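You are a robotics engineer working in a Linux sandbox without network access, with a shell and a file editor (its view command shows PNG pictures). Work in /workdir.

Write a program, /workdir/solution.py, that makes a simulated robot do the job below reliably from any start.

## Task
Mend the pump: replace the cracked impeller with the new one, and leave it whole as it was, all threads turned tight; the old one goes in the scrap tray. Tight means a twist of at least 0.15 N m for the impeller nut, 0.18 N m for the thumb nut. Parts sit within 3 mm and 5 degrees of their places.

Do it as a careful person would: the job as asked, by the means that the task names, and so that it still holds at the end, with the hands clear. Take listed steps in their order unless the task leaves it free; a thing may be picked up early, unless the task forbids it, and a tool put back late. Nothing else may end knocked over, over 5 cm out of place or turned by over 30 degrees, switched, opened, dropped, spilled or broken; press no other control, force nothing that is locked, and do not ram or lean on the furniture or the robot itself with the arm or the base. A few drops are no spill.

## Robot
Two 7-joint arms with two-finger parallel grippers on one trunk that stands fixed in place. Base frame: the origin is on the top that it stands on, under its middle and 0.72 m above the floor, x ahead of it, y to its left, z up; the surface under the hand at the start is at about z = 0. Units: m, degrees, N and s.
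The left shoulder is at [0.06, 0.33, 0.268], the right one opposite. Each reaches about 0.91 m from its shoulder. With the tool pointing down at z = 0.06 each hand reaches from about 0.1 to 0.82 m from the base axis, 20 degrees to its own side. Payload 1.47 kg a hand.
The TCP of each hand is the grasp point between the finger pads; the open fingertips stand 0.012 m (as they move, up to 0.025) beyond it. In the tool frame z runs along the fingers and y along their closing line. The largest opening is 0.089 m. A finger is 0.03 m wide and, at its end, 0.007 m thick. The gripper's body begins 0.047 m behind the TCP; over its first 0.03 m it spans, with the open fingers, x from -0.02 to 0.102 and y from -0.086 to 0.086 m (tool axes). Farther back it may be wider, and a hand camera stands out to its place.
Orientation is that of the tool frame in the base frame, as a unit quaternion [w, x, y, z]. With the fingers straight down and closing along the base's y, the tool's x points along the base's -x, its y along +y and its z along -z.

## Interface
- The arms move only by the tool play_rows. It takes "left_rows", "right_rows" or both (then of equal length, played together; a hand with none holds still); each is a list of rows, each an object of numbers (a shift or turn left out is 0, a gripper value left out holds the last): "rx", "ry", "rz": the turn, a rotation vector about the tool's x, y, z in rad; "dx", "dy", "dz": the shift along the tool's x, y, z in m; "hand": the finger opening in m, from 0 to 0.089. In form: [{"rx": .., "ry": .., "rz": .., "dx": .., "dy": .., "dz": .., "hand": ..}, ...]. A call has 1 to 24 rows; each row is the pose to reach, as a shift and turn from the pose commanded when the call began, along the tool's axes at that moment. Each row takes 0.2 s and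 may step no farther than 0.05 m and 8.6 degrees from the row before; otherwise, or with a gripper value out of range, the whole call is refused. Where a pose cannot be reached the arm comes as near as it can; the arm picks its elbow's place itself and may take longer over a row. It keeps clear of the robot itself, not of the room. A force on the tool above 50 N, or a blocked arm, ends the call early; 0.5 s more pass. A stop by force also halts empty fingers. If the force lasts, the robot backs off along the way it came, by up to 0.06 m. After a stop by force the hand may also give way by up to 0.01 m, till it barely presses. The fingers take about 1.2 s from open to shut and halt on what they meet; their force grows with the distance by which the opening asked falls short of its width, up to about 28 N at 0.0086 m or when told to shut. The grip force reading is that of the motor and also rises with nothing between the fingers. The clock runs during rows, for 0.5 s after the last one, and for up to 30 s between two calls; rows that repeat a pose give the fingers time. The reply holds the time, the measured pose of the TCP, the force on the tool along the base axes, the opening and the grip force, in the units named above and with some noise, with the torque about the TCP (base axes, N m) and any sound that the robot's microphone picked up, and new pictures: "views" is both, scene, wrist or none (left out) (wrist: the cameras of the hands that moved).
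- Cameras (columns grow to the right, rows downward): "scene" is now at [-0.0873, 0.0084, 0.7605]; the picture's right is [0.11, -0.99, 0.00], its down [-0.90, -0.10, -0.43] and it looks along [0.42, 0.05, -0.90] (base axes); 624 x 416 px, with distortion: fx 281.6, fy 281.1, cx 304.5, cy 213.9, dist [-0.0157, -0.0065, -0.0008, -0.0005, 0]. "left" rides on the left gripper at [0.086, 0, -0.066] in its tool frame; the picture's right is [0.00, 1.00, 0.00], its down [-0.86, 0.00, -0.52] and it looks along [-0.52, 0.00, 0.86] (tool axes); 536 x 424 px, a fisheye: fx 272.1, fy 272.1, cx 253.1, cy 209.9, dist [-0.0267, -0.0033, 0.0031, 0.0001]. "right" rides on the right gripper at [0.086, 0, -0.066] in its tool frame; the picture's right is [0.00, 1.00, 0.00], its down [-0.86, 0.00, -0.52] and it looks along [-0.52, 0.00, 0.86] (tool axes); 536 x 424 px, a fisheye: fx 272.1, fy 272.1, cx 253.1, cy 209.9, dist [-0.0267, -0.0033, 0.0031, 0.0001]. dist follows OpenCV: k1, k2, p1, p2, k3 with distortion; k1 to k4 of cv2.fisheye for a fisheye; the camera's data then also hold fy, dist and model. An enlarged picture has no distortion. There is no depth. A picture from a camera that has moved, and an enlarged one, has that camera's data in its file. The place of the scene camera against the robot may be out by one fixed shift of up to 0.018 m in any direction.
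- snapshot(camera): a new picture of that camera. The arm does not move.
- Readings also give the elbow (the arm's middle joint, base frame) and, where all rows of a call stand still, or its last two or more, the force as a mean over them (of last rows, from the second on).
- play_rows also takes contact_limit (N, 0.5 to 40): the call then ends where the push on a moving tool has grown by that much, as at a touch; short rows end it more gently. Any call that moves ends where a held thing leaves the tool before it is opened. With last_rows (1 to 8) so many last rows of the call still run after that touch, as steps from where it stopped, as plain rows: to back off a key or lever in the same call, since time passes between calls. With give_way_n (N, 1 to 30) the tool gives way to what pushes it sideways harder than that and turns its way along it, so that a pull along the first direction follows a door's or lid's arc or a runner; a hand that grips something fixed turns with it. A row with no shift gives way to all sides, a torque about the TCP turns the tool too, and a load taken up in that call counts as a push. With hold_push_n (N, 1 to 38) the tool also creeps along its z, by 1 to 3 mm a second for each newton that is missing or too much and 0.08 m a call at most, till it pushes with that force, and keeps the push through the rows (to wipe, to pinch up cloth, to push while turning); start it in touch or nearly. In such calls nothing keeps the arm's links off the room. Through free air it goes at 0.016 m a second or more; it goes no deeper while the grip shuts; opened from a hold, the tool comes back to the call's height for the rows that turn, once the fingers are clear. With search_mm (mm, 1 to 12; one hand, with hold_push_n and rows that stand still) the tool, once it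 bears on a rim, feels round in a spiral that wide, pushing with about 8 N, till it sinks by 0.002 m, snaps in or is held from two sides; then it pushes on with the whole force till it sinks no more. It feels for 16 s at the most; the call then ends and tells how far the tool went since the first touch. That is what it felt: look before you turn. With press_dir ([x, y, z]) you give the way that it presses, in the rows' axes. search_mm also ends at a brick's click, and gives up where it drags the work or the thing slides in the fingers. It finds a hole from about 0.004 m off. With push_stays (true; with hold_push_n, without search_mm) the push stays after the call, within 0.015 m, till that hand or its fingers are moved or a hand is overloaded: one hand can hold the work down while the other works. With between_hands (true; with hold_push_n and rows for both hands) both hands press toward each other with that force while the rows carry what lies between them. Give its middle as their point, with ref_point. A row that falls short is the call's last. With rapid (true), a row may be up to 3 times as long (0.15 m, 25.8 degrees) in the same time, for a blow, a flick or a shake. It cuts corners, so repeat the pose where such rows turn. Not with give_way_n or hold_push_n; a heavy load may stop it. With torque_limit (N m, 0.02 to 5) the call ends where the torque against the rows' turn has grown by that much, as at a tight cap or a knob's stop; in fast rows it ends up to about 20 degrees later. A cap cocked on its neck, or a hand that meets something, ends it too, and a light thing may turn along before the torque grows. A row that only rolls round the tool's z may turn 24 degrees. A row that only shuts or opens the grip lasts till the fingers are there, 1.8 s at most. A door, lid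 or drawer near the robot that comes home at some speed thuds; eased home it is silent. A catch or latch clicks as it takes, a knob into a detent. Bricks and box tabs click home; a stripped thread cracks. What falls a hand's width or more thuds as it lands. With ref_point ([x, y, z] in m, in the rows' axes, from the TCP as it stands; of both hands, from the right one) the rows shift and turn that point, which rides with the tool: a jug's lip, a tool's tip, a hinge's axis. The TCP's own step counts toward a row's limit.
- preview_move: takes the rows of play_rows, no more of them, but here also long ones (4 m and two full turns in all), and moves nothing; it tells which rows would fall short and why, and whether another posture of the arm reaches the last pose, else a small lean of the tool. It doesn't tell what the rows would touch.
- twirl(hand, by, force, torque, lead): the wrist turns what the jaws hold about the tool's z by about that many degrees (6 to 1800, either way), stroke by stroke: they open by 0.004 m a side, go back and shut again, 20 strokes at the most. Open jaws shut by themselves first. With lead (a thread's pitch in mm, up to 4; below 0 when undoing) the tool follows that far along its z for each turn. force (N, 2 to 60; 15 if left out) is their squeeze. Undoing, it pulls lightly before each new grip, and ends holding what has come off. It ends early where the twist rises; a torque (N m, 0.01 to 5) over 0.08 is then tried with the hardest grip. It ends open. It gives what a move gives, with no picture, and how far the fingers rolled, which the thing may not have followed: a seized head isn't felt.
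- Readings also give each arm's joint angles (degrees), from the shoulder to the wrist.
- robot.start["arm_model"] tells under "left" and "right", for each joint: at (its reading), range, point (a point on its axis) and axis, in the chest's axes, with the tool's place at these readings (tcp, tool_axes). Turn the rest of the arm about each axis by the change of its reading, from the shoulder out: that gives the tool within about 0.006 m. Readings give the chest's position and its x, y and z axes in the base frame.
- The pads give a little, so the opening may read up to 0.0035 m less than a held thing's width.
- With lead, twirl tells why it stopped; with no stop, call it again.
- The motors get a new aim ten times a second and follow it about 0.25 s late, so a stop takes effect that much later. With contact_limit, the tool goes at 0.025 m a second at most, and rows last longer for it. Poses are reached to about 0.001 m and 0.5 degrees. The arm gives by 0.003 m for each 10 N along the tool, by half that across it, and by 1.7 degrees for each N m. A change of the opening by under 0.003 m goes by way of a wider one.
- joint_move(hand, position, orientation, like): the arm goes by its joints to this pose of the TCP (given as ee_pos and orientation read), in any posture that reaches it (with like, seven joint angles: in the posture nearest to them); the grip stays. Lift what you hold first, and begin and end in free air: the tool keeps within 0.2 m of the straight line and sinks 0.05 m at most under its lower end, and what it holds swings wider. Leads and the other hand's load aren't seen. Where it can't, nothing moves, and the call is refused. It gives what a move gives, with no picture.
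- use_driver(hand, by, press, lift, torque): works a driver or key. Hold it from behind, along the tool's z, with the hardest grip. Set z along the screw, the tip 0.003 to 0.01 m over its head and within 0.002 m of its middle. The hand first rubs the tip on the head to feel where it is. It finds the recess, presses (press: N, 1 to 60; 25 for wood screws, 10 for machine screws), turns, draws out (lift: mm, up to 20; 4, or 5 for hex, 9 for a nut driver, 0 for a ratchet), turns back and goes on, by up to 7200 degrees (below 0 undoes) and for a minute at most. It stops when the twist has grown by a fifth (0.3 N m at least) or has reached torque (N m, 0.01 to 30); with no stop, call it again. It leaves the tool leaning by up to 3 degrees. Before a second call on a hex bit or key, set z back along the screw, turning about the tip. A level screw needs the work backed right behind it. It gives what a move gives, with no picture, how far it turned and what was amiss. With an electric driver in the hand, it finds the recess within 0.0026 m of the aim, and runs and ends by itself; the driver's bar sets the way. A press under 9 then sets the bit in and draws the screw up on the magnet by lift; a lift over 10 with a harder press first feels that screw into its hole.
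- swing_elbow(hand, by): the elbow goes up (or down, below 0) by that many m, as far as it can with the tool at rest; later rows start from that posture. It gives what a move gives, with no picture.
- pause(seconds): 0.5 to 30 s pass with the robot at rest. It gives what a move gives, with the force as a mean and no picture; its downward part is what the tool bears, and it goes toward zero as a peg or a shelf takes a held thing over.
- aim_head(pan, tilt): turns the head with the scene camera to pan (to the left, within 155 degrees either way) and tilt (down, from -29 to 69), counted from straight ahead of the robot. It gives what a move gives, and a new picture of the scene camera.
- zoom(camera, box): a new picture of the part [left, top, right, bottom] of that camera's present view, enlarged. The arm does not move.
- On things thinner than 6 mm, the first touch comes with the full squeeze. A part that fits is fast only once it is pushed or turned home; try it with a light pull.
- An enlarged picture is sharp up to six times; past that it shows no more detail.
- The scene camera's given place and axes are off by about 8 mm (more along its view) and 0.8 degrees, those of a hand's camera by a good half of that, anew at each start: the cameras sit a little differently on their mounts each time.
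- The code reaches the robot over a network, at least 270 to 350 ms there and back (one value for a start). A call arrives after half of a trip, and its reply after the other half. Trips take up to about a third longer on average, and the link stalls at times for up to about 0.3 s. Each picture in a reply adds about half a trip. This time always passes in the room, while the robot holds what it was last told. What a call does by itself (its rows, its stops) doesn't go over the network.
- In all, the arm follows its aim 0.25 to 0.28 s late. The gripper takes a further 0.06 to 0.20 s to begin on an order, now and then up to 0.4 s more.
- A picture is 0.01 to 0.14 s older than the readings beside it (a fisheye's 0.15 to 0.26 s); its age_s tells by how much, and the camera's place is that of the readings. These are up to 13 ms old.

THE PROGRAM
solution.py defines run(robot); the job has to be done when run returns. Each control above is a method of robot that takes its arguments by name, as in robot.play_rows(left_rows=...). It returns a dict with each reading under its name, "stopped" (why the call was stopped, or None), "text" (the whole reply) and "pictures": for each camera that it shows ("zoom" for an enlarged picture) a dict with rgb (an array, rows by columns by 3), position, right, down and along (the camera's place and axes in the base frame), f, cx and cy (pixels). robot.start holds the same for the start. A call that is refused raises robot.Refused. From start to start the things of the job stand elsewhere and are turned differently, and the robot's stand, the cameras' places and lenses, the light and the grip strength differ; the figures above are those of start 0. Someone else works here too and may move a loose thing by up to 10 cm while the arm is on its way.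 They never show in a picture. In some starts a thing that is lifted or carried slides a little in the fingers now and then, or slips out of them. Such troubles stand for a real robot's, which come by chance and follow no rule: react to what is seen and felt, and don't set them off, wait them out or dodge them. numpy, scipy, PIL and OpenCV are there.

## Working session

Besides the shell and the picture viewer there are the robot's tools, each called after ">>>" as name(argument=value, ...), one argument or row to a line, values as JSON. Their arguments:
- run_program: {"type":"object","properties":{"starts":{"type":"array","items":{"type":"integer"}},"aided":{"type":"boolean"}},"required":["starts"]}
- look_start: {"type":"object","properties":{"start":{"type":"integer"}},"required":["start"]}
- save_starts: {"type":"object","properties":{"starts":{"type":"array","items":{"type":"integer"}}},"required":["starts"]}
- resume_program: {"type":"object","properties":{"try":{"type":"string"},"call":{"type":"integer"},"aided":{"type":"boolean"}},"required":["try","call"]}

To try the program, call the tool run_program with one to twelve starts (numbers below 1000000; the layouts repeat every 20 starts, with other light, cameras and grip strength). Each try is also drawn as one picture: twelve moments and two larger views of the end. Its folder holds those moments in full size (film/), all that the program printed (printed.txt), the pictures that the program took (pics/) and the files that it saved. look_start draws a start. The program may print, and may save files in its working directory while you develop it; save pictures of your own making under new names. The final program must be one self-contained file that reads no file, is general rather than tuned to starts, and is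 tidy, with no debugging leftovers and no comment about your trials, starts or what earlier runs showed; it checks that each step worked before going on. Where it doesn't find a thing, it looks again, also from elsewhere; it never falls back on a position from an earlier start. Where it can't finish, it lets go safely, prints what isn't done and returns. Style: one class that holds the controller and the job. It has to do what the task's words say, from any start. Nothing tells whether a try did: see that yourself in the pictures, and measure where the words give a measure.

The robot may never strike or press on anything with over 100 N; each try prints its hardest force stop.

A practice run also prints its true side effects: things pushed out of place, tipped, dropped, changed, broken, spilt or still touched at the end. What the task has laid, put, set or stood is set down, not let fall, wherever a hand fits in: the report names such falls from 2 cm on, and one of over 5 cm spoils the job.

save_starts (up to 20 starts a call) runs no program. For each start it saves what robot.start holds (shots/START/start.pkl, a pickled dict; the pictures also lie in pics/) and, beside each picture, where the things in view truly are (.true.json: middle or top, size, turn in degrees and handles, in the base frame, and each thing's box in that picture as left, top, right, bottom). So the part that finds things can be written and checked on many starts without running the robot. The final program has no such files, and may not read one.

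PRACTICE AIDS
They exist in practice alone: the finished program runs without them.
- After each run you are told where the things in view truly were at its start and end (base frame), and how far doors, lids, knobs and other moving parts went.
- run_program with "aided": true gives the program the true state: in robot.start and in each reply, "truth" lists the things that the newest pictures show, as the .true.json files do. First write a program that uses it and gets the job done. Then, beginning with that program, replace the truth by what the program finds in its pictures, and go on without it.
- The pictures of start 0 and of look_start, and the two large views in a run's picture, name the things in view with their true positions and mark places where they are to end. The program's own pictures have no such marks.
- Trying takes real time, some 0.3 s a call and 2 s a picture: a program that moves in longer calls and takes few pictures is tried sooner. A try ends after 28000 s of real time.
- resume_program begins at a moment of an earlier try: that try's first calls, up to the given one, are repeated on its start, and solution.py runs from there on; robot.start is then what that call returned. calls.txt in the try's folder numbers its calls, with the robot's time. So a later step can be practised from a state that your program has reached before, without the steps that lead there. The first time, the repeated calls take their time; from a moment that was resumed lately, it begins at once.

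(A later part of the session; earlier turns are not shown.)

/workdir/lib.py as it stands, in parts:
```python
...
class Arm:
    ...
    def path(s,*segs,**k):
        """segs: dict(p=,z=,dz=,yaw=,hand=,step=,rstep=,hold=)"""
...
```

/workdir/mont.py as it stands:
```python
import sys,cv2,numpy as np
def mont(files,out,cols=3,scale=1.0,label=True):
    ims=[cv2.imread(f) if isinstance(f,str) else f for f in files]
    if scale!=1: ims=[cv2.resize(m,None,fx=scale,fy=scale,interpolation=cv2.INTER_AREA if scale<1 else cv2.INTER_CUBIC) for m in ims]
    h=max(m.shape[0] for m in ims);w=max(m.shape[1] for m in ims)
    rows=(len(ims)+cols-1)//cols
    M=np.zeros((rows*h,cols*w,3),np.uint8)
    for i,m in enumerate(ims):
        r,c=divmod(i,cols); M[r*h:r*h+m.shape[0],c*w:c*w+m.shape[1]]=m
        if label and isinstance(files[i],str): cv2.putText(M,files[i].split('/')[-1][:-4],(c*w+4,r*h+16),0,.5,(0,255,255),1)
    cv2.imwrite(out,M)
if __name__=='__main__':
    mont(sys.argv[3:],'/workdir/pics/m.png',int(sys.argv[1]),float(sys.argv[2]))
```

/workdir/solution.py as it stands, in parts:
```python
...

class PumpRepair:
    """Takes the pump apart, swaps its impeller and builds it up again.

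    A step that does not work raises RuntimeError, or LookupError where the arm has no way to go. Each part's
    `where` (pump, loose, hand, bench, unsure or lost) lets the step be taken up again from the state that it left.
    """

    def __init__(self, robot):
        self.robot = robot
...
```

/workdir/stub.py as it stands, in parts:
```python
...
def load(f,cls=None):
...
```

```bash
cd /workdir; cp solution.py solution_v13.py; python3 - <<'EOF'
import glob,json,os,numpy as np
from PIL import Image
for r,c in (('038_start818',(.17,.113)),('038_start815',(.219,-.205))):
    for f in sorted(glob.glob(f'runs/{r}/pics/*_zoom.png'),key=lambda f:int(os.path.basename(f).split('_')[0])):
        j=json.load(open(f[:-3]+'json')); im=np.array(Image.open(f).convert('RGB')).astype(int)
        blue=((im[...,2]-im[...,0])>40).mean(); p=np.array(j['position']); a=np.array(j['along']); q=p+a*(.14-p[2])/a[2]
        if blue>.1 and np.hypot(*(q[:2]-c))<.035: print(r,os.path.basename(f),round(blue,2),p,round(j['f']),im.shape)
EOF
python3 - <<'EOF'
import re
s=open('/workdir/solution.py').read()
for m in re.finditer(r'"guard"',s[:s.index('class PumpRepair')]):
    a=s.rfind('\n',0,m.start()); print(s[a:a+620]); print('...')
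EOF
```

```text
038_start818 018_zoom.png 0.17 [0.1887 0.2176 0.2771] 917 (536, 536, 3)
038_start818 021_zoom.png 0.1 [0.2327 0.0922 0.277 ] 1056 (536, 536, 3)
038_start818 146_zoom.png 0.15 [0.2305 0.1744 0.2866] 556 (536, 536, 3)
038_start818 396_zoom.png 0.15 [0.2306 0.1755 0.2737] 523 (536, 536, 3)
038_start815 014_zoom.png 0.11 [ 0.2778 -0.1476  0.285 ] 944 (536, 536, 3)
038_start815 018_zoom.png 0.14 [ 0.3164 -0.1838  0.2751] 940 (536, 536, 3)
038_start815 021_zoom.png 0.11 [ 0.1969 -0.2717  0.2748] 1069 (536, 536, 3)
038_start815 146_zoom.png 0.16 [ 0.2788 -0.2653  0.2862] 493 (536, 536, 3)
038_start815 418_zoom.png 0.16 [ 0.2772 -0.2659  0.2729] 456 (536, 536, 3)

    "guard": dict(width=0.024, depth=0.094, height=0.087, face=0.067, radius=0.048, extent=0.075,
                  patch=0.115, entry=0.023, match=0.35, sink=0.007, period=180, grips=180),
    "tray": dict(depth=0.11, height=0.03, radius=0.08, extent=0.085, patch=0.135, period=90, grips=0),
}
PUMP_TOP, STUD_OFFSET, STUD_NUT_TOP, GUARD_WALL, TRAY_FLOOR = 0.073, 0.063, 0.159, 0.043, 0.004
MOST_TURNS, SEATED_TWIST, MOST_TWIST = 13, 0.08, 0.4
OVER_PARTS = 0.09
ON_PUMP, AT_REST = ("pump", "loose"), ("pump", "bench", "unsure")
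TRIES = 12

# The map of the bench, and the heights taken for a narrow and a wide unseen pa
...
```

```bash
cd /workdir; python3 mont.py 2 1 runs/038_start818/pics/{146,396}_zoom.png runs/038_start815/pics/{146,418}_zoom.png
```

```text
(no output)
```

View /workdir/pics/m.png

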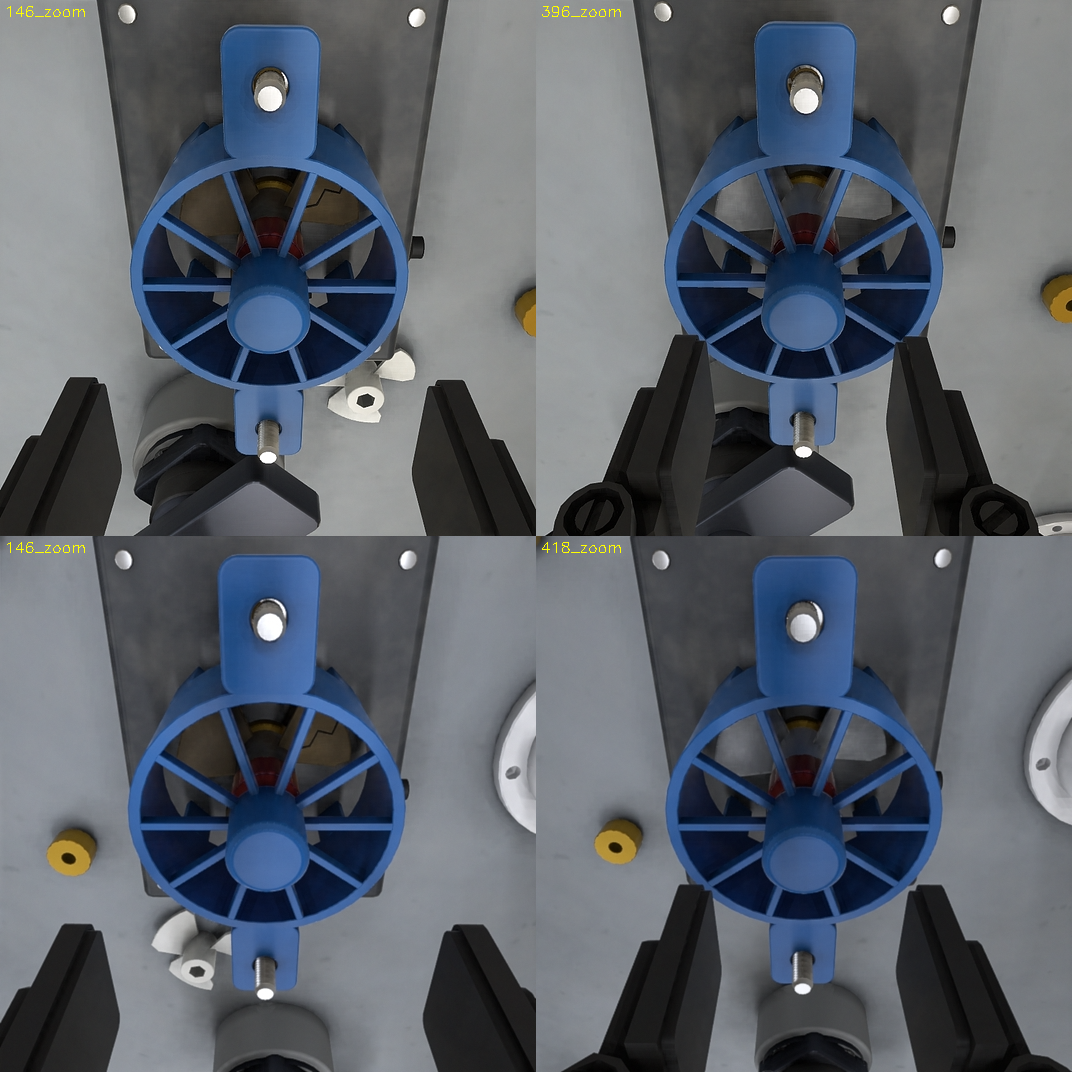

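View /workdir/runs/038_start818/film.png

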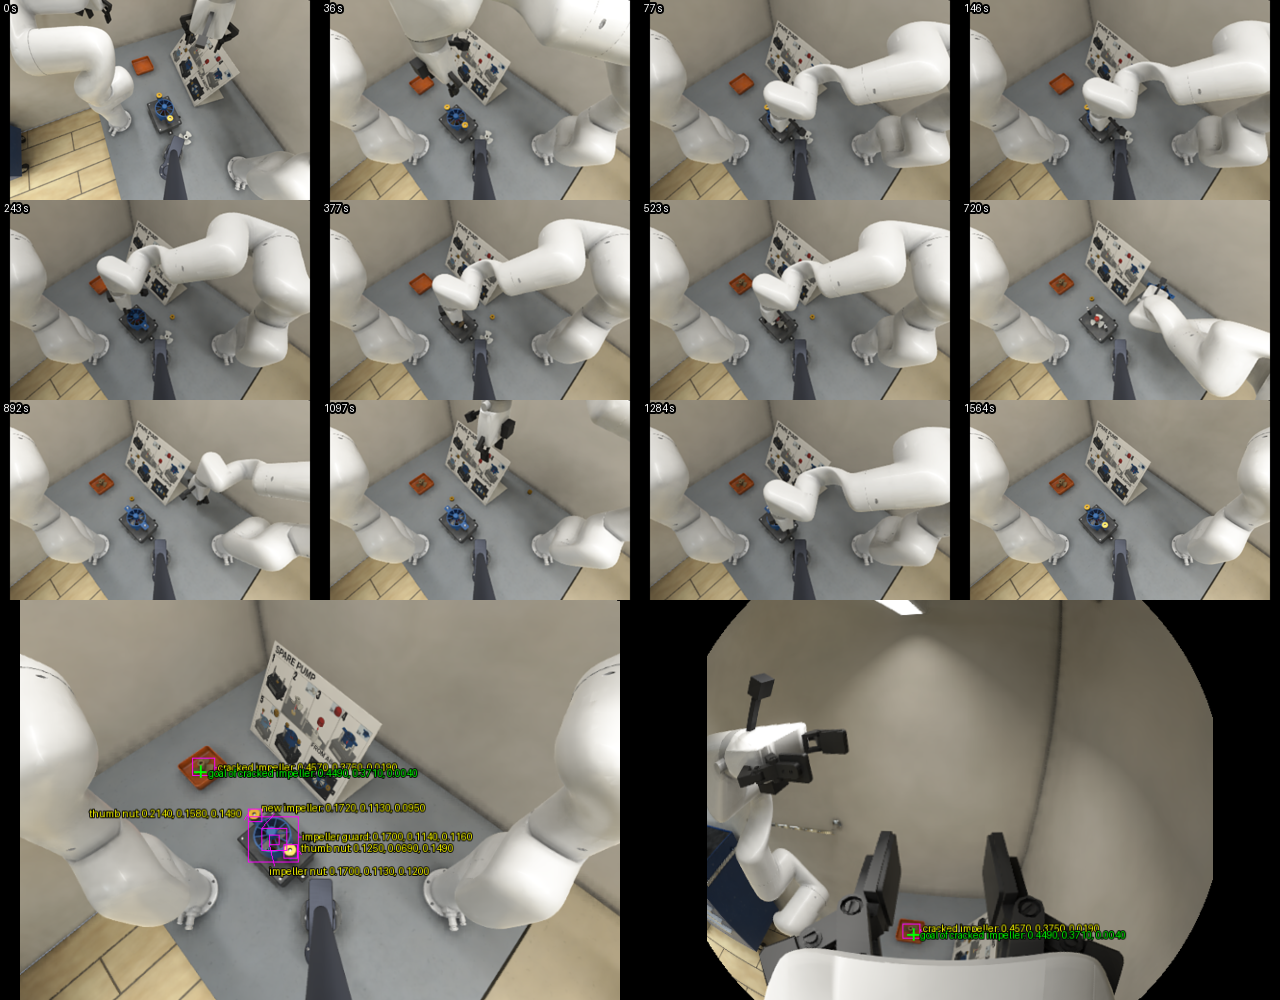

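>>> run_program(
  starts=[823,824,825,826,827,829,830,831,834,835,837,838],
)

```text
start 823: the program ran to its end; ended at 922 s after 372 calls; force stops 0; side effects: none; picture: runs/039_start823/film.png
truly, at the start (base frame, m): new impeller middle [0.245, -0.116, 0.015], turned -5.0 degrees; impeller guard middle [0.276, 0.148, 0.117], turned -135.0 degrees; impeller nut middle [0.276, 0.148, 0.12], turned -135.0 degrees; thumb nut middle [0.32, 0.193, 0.149], turned -135.0 degrees; thumb nut middle [0.231, 0.104, 0.149], turned -135.0 degrees; cracked impeller middle [0.274, 0.147, 0.095], turned -135.0 degrees; pump scrap top [0.555, 0.407, 0.004], turned -135.0 degrees; leaflet middle [0.64, 0.053, 0.133], turned -118.0 degrees; scrap tray middle [0.555, 0.407, 0.015], turned -135.0 degrees
truly, at the end (base frame, m): new impeller middle [0.278, 0.148, 0.095], turned -15.0 degrees; impeller guard middle [0.277, 0.148, 0.116], turned -135.0 degrees; impeller nut middle [0.276, 0.148, 0.12], turned 84.0 degrees; thumb nut middle [0.32, 0.193, 0.149], turned 89.0 degrees; thumb nut middle [0.231, 0.104, 0.149], turned 86.0 degrees; cracked impeller middle [0.556, 0.404, 0.019], turned -171.0 degrees; pump scrap top [0.555, 0.407, 0.004], turned -135.0 degrees
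Done: find the pump
Done: measure the pump
Done: find the new impeller
Done: take off the near thumb nut
Done: take off the far thumb nut
Done: take off the guard
Done: take off the impeller nut
Done: see how the shaft is turned
Done: put the cracked impeller in the scrap tray
Done: fit the new impeller
Done: fit the impeller nut
Trouble in 'fit the guard': the guard sits badly in the fingers
Trouble in 'fit the guard': the guard sits badly in the fingers
Done: fit the guard
Done: fit the near thumb nut
Done: fit the far thumb nut
Done: bring the hands clear
The pump is mended.

start 824: the program ran to its end; ended at 862 s after 351 calls; force stops 0; side effects: none; picture: runs/039_start824/film.png
truly, at the start (base frame, m): new impeller middle [0.19, -0.071, 0.015], turned -165.0 degrees; impeller guard middle [0.24, 0.184, 0.117], turned -135.0 degrees; impeller nut middle [0.24, 0.184, 0.12], turned -135.0 degrees; thumb nut middle [0.285, 0.228, 0.149], turned -135.0 degrees; thumb nut middle [0.196, 0.139, 0.149], turned -135.0 degrees; cracked impeller middle [0.239, 0.182, 0.095], turned -135.0 degrees; pump scrap top [0.52, 0.442, 0.004], turned -135.0 degrees; leaflet middle [0.591, 0.145, 0.133], turned -137.0 degrees; scrap tray middle [0.52, 0.442, 0.015], turned -135.0 degrees
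truly, at the end (base frame, m): new impeller middle [0.239, 0.182, 0.095], turned -136.0 degrees; impeller guard middle [0.241, 0.183, 0.116], turned -135.0 degrees; impeller nut middle [0.24, 0.184, 0.12], turned 125.0 degrees; thumb nut middle [0.285, 0.228, 0.149], turned -156.0 degrees; thumb nut middle [0.196, 0.139, 0.149], turned 68.0 degrees; cracked impeller middle [0.519, 0.439, 0.019], turned -167.0 degrees; pump scrap top [0.52, 0.442, 0.004], turned -135.0 degrees
Done: find the pump
Done: measure the pump
Done: find the new impeller
Done: take off the near thumb nut
Done: take off the far thumb nut
Done: take off the guard
Done: take off the impeller nut
Done: see how the shaft is turned
Done: put the cracked impeller in the scrap tray
Done: fit the new impeller
Done: fit the impeller nut
Done: fit the guard
Done: fit the near thumb nut
Done: fit the far thumb nut
Done: bring the hands clear
The pump is mended.

start 825: the program ran to its end; ended at 869 s after 344 calls; force stops 0; side effects: none; picture: runs/039_start825/film.png
truly, at the start (base frame, m): new impeller middle [0.195, -0.09, 0.015], turned 141.0 degrees; impeller guard middle [0.24, 0.113, 0.117], turned -135.0 degrees; impeller nut middle [0.24, 0.113, 0.12], turned -135.0 degrees; thumb nut middle [0.285, 0.158, 0.149], turned -135.0 degrees; thumb nut middle [0.196, 0.069, 0.149], turned -135.0 degrees; cracked impeller middle [0.239, 0.111, 0.095], turned -135.0 degrees; pump scrap top [0.52, 0.371, 0.004], turned -135.0 degrees; scrap tray middle [0.52, 0.371, 0.015], turned -135.0 degrees
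truly, at the end (base frame, m): new impeller middle [0.239, 0.112, 0.095], turned -135.0 degrees; impeller guard middle [0.241, 0.114, 0.116], turned -135.0 degrees; impeller nut middle [0.24, 0.113, 0.12], turned 85.0 degrees; thumb nut middle [0.285, 0.158, 0.149], turned 121.0 degrees; thumb nut middle [0.196, 0.069, 0.149], turned -110.0 degrees; cracked impeller middle [0.522, 0.376, 0.019], turned 6.0 degrees; pump scrap top [0.52, 0.371, 0.004], turned -135.0 degrees
Done: find the pump
Done: measure the pump
Done: find the new impeller
Done: take off the near thumb nut
Done: take off the far thumb nut
Done: take off the guard
Done: take off the impeller nut
Done: see how the shaft is turned
Done: put the cracked impeller in the scrap tray
Done: fit the new impeller
Done: fit the impeller nut
Done: fit the guard
Done: fit the near thumb nut
Done: fit the far thumb nut
Done: bring the hands clear
The pump is mended.

start 826: the program ran to its end; ended at 874 s after 351 calls; force stops 0; side effects: none; picture: runs/039_start826/film.png
truly, at the start (base frame, m): new impeller middle [0.069, 0.087, 0.015], turned -98.0 degrees; impeller guard middle [0.24, 0.113, 0.117], turned -135.0 degrees; impeller nut middle [0.24, 0.113, 0.12], turned -135.0 degrees; thumb nut middle [0.285, 0.158, 0.149], turned -135.0 degrees; thumb nut middle [0.196, 0.069, 0.149], turned -135.0 degrees; cracked impeller middle [0.239, 0.111, 0.095], turned -135.0 degrees; pump scrap top [0.52, 0.371, 0.004], turned -135.0 degrees; scrap tray middle [0.52, 0.371, 0.015], turned -135.0 degrees
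truly, at the end (base frame, m): new impeller middle [0.239, 0.112, 0.095], turned -135.0 degrees; impeller guard middle [0.24, 0.112, 0.116], turned -135.0 degrees; impeller nut middle [0.24, 0.113, 0.12], turned 90.0 degrees; thumb nut middle [0.285, 0.158, 0.149], turned 93.0 degrees; thumb nut middle [0.196, 0.069, 0.149], turned 85.0 degrees; cracked impeller middle [0.526, 0.37, 0.019], turned 5.0 degrees; pump scrap top [0.52, 0.371, 0.004], turned -135.0 degrees
Done: find the pump
Done: measure the pump
Done: find the new impeller
Done: take off the near thumb nut
Done: take off the far thumb nut
Done: take off the guard
Done: take off the impeller nut
Done: see how the shaft is turned
Done: put the cracked impeller in the scrap tray
Done: fit the new impeller
Done: fit the impeller nut
Done: fit the guard
Done: fit the near thumb nut
Done: fit the far thumb nut
Done: bring the hands clear
The pump is mended.

start 827: the program ran to its end; ended at 938 s after 378 calls; force stops 0; side effects: none; picture: runs/039_start827/film.png
truly, at the start (base frame, m): new impeller middle [0.22, -0.13, 0.015], turned -46.0 degrees; impeller guard middle [0.205, 0.148, 0.117], turned -135.0 degrees; impeller nut middle [0.205, 0.148, 0.12], turned -135.0 degrees; thumb nut middle [0.25, 0.193, 0.149], turned -135.0 degrees; thumb nut middle [0.161, 0.104, 0.149], turned -135.0 degrees; cracked impeller middle [0.203, 0.147, 0.095], turned -135.0 degrees; pump scrap top [0.484, 0.407, 0.004], turned -135.0 degrees; scrap tray middle [0.484, 0.407, 0.015], turned -135.0 degrees; leaflet middle [0.564, 0.222, 0.133], turned -133.0 degrees
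truly, at the end (base frame, m): new impeller middle [0.208, 0.147, 0.095], turned -15.0 degrees; impeller guard middle [0.206, 0.148, 0.116], turned -135.0 degrees; impeller nut middle [0.205, 0.148, 0.12], turned 70.0 degrees; thumb nut middle [0.25, 0.193, 0.149], turned -54.0 degrees; thumb nut middle [0.161, 0.104, 0.149], turned 84.0 degrees; cracked impeller middle [0.484, 0.402, 0.019], turned 29.0 degrees; pump scrap top [0.484, 0.407, 0.004], turned -135.0 degrees
Done: find the pump
Done: measure the pump
Done: find the new impeller
Done: take off the near thumb nut
Done: take off the far thumb nut
Done: take off the guard
Done: take off the impeller nut
Done: see how the shaft is turned
Done: put the cracked impeller in the scrap tray
Done: fit the new impeller
Trouble in 'fit the impeller nut': the fingers did not close on the impeller nut
Done: fit the impeller nut
Done: fit the guard
Done: fit the near thumb nut
Done: fit the far thumb nut
Done: bring the hands clear
The pump is mended.

start 829: the program ran to its end; ended at 837 s after 340 calls; force stops 0; side effects: none; picture: runs/039_start829/film.png
truly, at the start (base frame, m): new impeller middle [0.107, 0.09, 0.015], turned -131.0 degrees; impeller guard middle [0.24, 0.184, 0.117], turned -135.0 degrees; impeller nut middle [0.24, 0.184, 0.12], turned -135.0 degrees; thumb nut middle [0.285, 0.228, 0.149], turned -135.0 degrees; thumb nut middle [0.196, 0.139, 0.149], turned -135.0 degrees; cracked impeller middle [0.239, 0.182, 0.095], turned -135.0 degrees; pump scrap top [0.52, 0.442, 0.004], turned -135.0 degrees; leaflet middle [0.553, 0.093, 0.133], turned -134.0 degrees; scrap tray middle [0.52, 0.442, 0.015], turned -135.0 degrees
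truly, at the end (base frame, m): new impeller middle [0.239, 0.182, 0.095], turned -136.0 degrees; impeller guard middle [0.241, 0.184, 0.116], turned -135.0 degrees; impeller nut middle [0.24, 0.184, 0.12], turned 98.0 degrees; thumb nut middle [0.285, 0.228, 0.149], turned 101.0 degrees; thumb nut middle [0.196, 0.139, 0.149], turned 15.0 degrees; cracked impeller middle [0.517, 0.436, 0.019], turned -167.0 degrees; pump scrap top [0.52, 0.442, 0.004], turned -135.0 degrees
Done: find the pump
Done: measure the pump
Done: find the new impeller
Done: take off the near thumb nut
Done: take off the far thumb nut
Done: take off the guard
Done: take off the impeller nut
Done: see how the shaft is turned
Done: put the cracked impeller in the scrap tray
Done: fit the new impeller
Done: fit the impeller nut
Done: fit the guard
Done: fit the near thumb nut
Done: fit the far thumb nut
Done: bring the hands clear
The pump is mended.

start 830: the program ran to its end; ended at 902 s after 361 calls; force stops 0; side effects: none; picture: runs/039_start830/film.png
truly, at the start (base frame, m): new impeller middle [0.214, -0.057, 0.015], turned -42.0 degrees; impeller guard middle [0.24, 0.2, 0.117], turned -90.0 degrees; impeller nut middle [0.24, 0.2, 0.12], turned -90.0 degrees; thumb nut middle [0.24, 0.263, 0.149], turned -90.0 degrees; thumb nut middle [0.24, 0.137, 0.149], turned -90.0 degrees; cracked impeller middle [0.24, 0.197, 0.095], turned -90.0 degrees; pump scrap top [0.255, 0.58, 0.004], turned -90.0 degrees; leaflet middle [0.502, 0.398, 0.133], turned -78.0 degrees; scrap tray middle [0.255, 0.58, 0.015], turned -90.0 degrees
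truly, at the end (base frame, m): new impeller middle [0.24, 0.197, 0.095], turned -91.0 degrees; impeller guard middle [0.241, 0.199, 0.116], turned -90.0 degrees; impeller nut middle [0.24, 0.2, 0.12], turned 121.0 degrees; thumb nut middle [0.24, 0.263, 0.149], turned 126.0 degrees; thumb nut middle [0.24, 0.137, 0.149], turned -134.0 degrees; cracked impeller middle [0.255, 0.582, 0.019], turned 52.0 degrees; pump scrap top [0.255, 0.58, 0.004], turned -90.0 degrees
Done: find the pump
Done: measure the pump
Done: find the new impeller
Done: take off the near thumb nut
Done: take off the far thumb nut
Done: take off the guard
Done: take off the impeller nut
Done: see how the shaft is turned
Done: put the cracked impeller in the scrap tray
Done: fit the new impeller
Done: fit the impeller nut
Done: fit the guard
Done: fit the near thumb nut
Done: fit the far thumb nut
Done: bring the hands clear
The pump is mended.

start 831: the program ran to its end; ended at 890 s after 371 calls; force stops 0; side effects: none; picture: runs/039_start831/film.png
truly, at the start (base frame, m): new impeller middle [0.211, -0.122, 0.015], turned 101.0 degrees; impeller guard middle [0.24, 0.113, 0.117], turned -135.0 degrees; impeller nut middle [0.24, 0.113, 0.12], turned -135.0 degrees; thumb nut middle [0.285, 0.158, 0.149], turned -135.0 degrees; thumb nut middle [0.196, 0.069, 0.149], turned -135.0 degrees; cracked impeller middle [0.239, 0.111, 0.095], turned -135.0 degrees; pump scrap top [0.52, 0.371, 0.004], turned -135.0 degrees; scrap tray middle [0.52, 0.371, 0.015], turned -135.0 degrees; leaflet middle [0.604, 0.15, 0.133], turned -142.0 degrees
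truly, at the end (base frame, m): new impeller middle [0.24, 0.116, 0.095], turned 105.0 degrees; impeller guard middle [0.24, 0.113, 0.116], turned -135.0 degrees; impeller nut middle [0.24, 0.113, 0.12], turned 92.0 degrees; thumb nut middle [0.285, 0.158, 0.149], turned -87.0 degrees; thumb nut middle [0.196, 0.069, 0.149], turned 105.0 degrees; cracked impeller middle [0.523, 0.376, 0.019], turned 5.0 degrees; pump scrap top [0.52, 0.371, 0.004], turned -135.0 degrees
Done: find the pump
Done: measure the pump
Done: find the new impeller
Done: take off the near thumb nut
Done: take off the far thumb nut
Done: take off the guard
Done: take off the impeller nut
Done: see how the shaft is turned
Done: put the cracked impeller in the scrap tray
Trouble in 'fit the new impeller': the fingers did not close on the new impeller
Done: fit the new impeller
Done: fit the impeller nut
Done: fit the guard
Done: fit the near thumb nut
Done: fit the far thumb nut
Done: bring the hands clear
The pump is mended.

start 834: the program ran to its end; ended at 935 s after 389 calls; force stops 0; side effects: none; picture: runs/039_start834/film.png
truly, at the start (base frame, m): new impeller middle [0.023, -0.112, 0.015], turned -54.0 degrees; impeller guard middle [0.17, 0.042, 0.117], turned -135.0 degrees; impeller nut middle [0.17, 0.042, 0.12], turned -135.0 degrees; thumb nut middle [0.214, 0.087, 0.149], turned -135.0 degrees; thumb nut middle [0.125, -0.002, 0.149], turned -135.0 degrees; cracked impeller middle [0.168, 0.041, 0.095], turned -135.0 degrees; pump scrap top [0.449, 0.301, 0.004], turned -135.0 degrees
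truly, at the end (base frame, m): new impeller middle [0.169, 0.045, 0.095], turned 104.0 degrees; impeller guard middle [0.169, 0.043, 0.116], turned -135.0 degrees; impeller nut middle [0.17, 0.042, 0.12], turned 87.0 degrees; thumb nut middle [0.214, 0.087, 0.149], turned -163.0 degrees; thumb nut middle [0.125, -0.002, 0.149], turned -17.0 degrees; cracked impeller middle [0.442, 0.301, 0.019], turned -4.0 degrees; pump scrap top [0.449, 0.301, 0.004], turned -135.0 degrees
Done: find the pump
Done: measure the pump
Done: find the new impeller
Done: take off the near thumb nut
Done: take off the far thumb nut
Done: take off the guard
Done: take off the impeller nut
Done: see how the shaft is turned
Done: put the cracked impeller in the scrap tray
Done: fit the new impeller
Done: fit the impeller nut
Done: fit the guard
Done: fit the near thumb nut
Done: fit the far thumb nut
Done: bring the hands clear
The pump is mended.

start 835: the program ran to its end; ended at 1163 s after 488 calls; force stops 0; side effects: none; picture: runs/039_start835/film.png
truly, at the start (base frame, m): new impeller middle [0.121, -0.04, 0.015], turned 117.0 degrees; impeller guard middle [0.219, -0.205, 0.117], turned 135.0 degrees; impeller nut middle [0.219, -0.205, 0.12], turned 135.0 degrees; thumb nut middle [0.264, -0.25, 0.149], turned 135.0 degrees; thumb nut middle [0.175, -0.161, 0.149], turned 135.0 degrees; cracked impeller middle [0.217, -0.203, 0.095], turned 135.0 degrees; pump scrap top [0.477, -0.484, 0.004], turned 135.0 degrees; leaflet middle [0.223, -0.627, 0.133], turned 131.0 degrees; scrap tray middle [0.477, -0.484, 0.015], turned 135.0 degrees
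truly, at the end (base frame, m): new impeller middle [0.222, -0.204, 0.095], turned 16.0 degrees; impeller guard middle [0.219, -0.206, 0.116], turned 135.0 degrees; impeller nut middle [0.219, -0.205, 0.12], turned 143.0 degrees; thumb nut middle [0.264, -0.25, 0.149], turned -26.0 degrees; thumb nut middle [0.175, -0.161, 0.149], turned -5.0 degrees; cracked impeller middle [0.478, -0.484, 0.019], turned 40.0 degrees; pump scrap top [0.477, -0.484, 0.004], turned 135.0 degrees
Done: find the pump
Done: measure the pump
Done: find the new impeller
Done: take off the near thumb nut
Trouble in 'take off the far thumb nut': the far thumb nut is no longer between the fingers
Trouble in 'take off the far thumb nut': the far thumb nut is no longer between the fingers
Done: take off the far thumb nut
Trouble in 'take off the guard': joint_move was refused: it found no way there; nothing moved
Trouble in 'take off the guard': joint_move was refused: it found no way there; nothing moved
Trouble in 'take off the guard': joint_move was refused: it found no way there; nothing moved
Done: take off the guard
Done: take off the impeller nut
Done: see how the shaft is turned
Done: put the cracked impeller in the scrap tray
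Done: fit the new impeller
Done: fit the impeller nut
Done: fit the guard
Done: fit the near thumb nut
Done: fit the far thumb nut
Done: bring the hands clear
The pump is mended.

start 837: the program ran to its end; ended at 1226 s after 534 calls; force stops 0; side effects: none; picture: runs/039_start837/film.png
truly, at the start (base frame, m): new impeller middle [0.11, -0.111, 0.015], turned 57.0 degrees; impeller guard middle [0.134, 0.078, 0.117], turned -135.0 degrees; impeller nut middle [0.134, 0.078, 0.12], turned -135.0 degrees; thumb nut middle [0.179, 0.122, 0.149], turned -135.0 degrees; thumb nut middle [0.09, 0.033, 0.149], turned -135.0 degrees; cracked impeller middle [0.133, 0.076, 0.095], turned -135.0 degrees; pump scrap top [0.414, 0.336, 0.004], turned -135.0 degrees; leaflet middle [0.572, 0.17, 0.133], turned -143.0 degrees
truly, at the end (base frame, m): new impeller middle [0.134, 0.08, 0.095], turned 104.0 degrees; impeller guard middle [0.135, 0.078, 0.116], turned -135.0 degrees; impeller nut middle [0.134, 0.078, 0.12], turned -100.0 degrees; thumb nut middle [0.179, 0.122, 0.149], turned 176.0 degrees; thumb nut middle [0.09, 0.033, 0.149], turned -118.0 degrees; cracked impeller middle [0.412, 0.335, 0.019], turned -179.0 degrees; pump scrap top [0.414, 0.336, 0.004], turned -135.0 degrees
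Done: find the pump
Done: measure the pump
Done: find the new impeller
Done: take off the near thumb nut
Done: take off the far thumb nut
Done: take off the guard
Done: take off the impeller nut
Done: see how the shaft is turned
Done: put the cracked impeller in the scrap tray
Done: fit the new impeller
Trouble in 'fit the impeller nut': the fingers met something on their way to the impeller nut
Trouble in 'fit the impeller nut': the guard is no longer between the fingers
Done: fit the impeller nut
Done: fit the guard
Done: fit the near thumb nut
Done: fit the far thumb nut
Done: bring the hands clear
The pump is mended.

start 838: the program ran to its end; ended at 966 s after 401 calls; force stops 0; side effects: none; picture: runs/039_start838/film.png
truly, at the start (base frame, m): new impeller middle [0.105, -0.037, 0.015], turned -141.0 degrees; impeller guard middle [0.17, 0.113, 0.117], turned -135.0 degrees; impeller nut middle [0.17, 0.113, 0.12], turned -135.0 degrees; thumb nut middle [0.214, 0.158, 0.149], turned -135.0 degrees; thumb nut middle [0.125, 0.069, 0.149], turned -135.0 degrees; cracked impeller middle [0.168, 0.111, 0.095], turned -135.0 degrees; pump scrap top [0.449, 0.371, 0.004], turned -135.0 degrees; leaflet middle [0.518, 0.034, 0.133], turned -140.0 degrees; scrap tray middle [0.449, 0.371, 0.015], turned -135.0 degrees
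truly, at the end (base frame, m): new impeller middle [0.172, 0.112, 0.095], turned -15.0 degrees; impeller guard middle [0.17, 0.113, 0.116], turned -135.0 degrees; impeller nut middle [0.17, 0.113, 0.12], turned 81.0 degrees; thumb nut middle [0.214, 0.158, 0.149], turned 84.0 degrees; thumb nut middle [0.125, 0.069, 0.149], turned -136.0 degrees; cracked impeller middle [0.454, 0.37, 0.019], turned 6.0 degrees; pump scrap top [0.449, 0.371, 0.004], turned -135.0 degrees
Done: find the pump
Done: measure the pump
Done: find the new impeller
Done: take off the near thumb nut
Done: take off the far thumb nut
Done: take off the guard
Done: take off the impeller nut
Done: see how the shaft is turned
Done: put the cracked impeller in the scrap tray
Done: fit the new impeller
Done: fit the impeller nut
Trouble in 'fit the guard': the guard sits badly in the fingers
Done: fit the guard
Trouble in 'fit the near thumb nut': the fingers did not close on the near thumb nut
Done: fit the near thumb nut
Done: fit the far thumb nut
Done: bring the hands clear
The pump is mended.
```

```bash
cd /workdir; cmp solution.py solution_v13.py && echo same; grep -ciE "DEV|pickle|truth|open\(" solution.py; F="runs/038_*/printed.txt runs/039_*/printed.txt"; grep -l "The pump is mended" $F | wc -l; for p in "no longer between" "did not close" "sits badly" "met something" "does not go home" "refused"; do echo "$p: $(cat $F | grep -c "$p") times in $(grep -l "$p" $F | wc -l) tries"; done; cat $F | grep -c ^Trouble
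```

```text
same
0
24
no longer between: 18 times in 8 tries
did not close: 3 times in 3 tries
sits badly: 3 times in 2 tries
met something: 1 times in 1 tries
does not go home: 1 times in 1 tries
refused: 3 times in 1 tries
29
```

View /workdir/runs/039_start837/film.png

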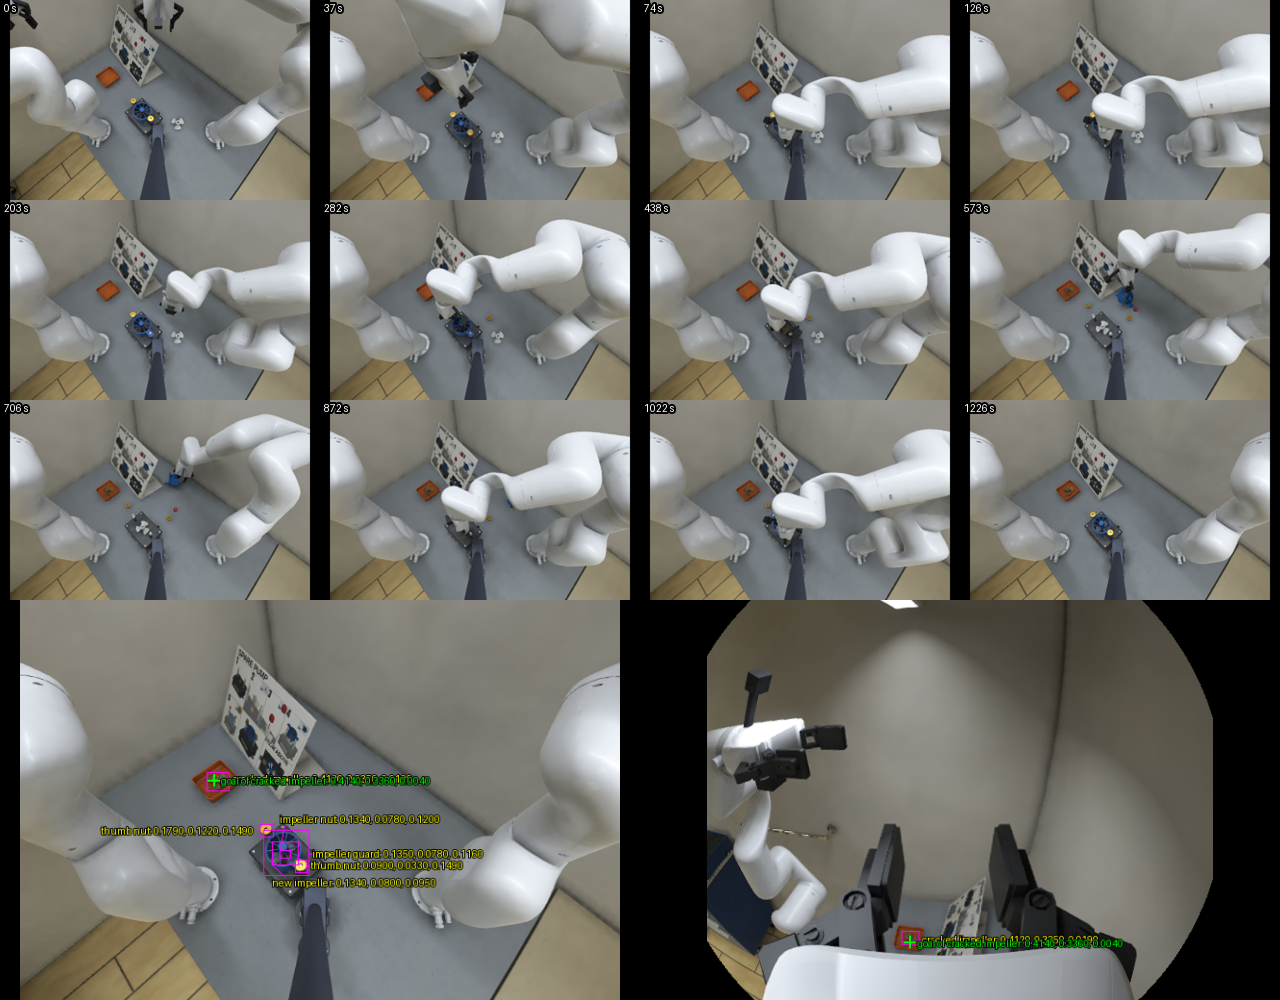

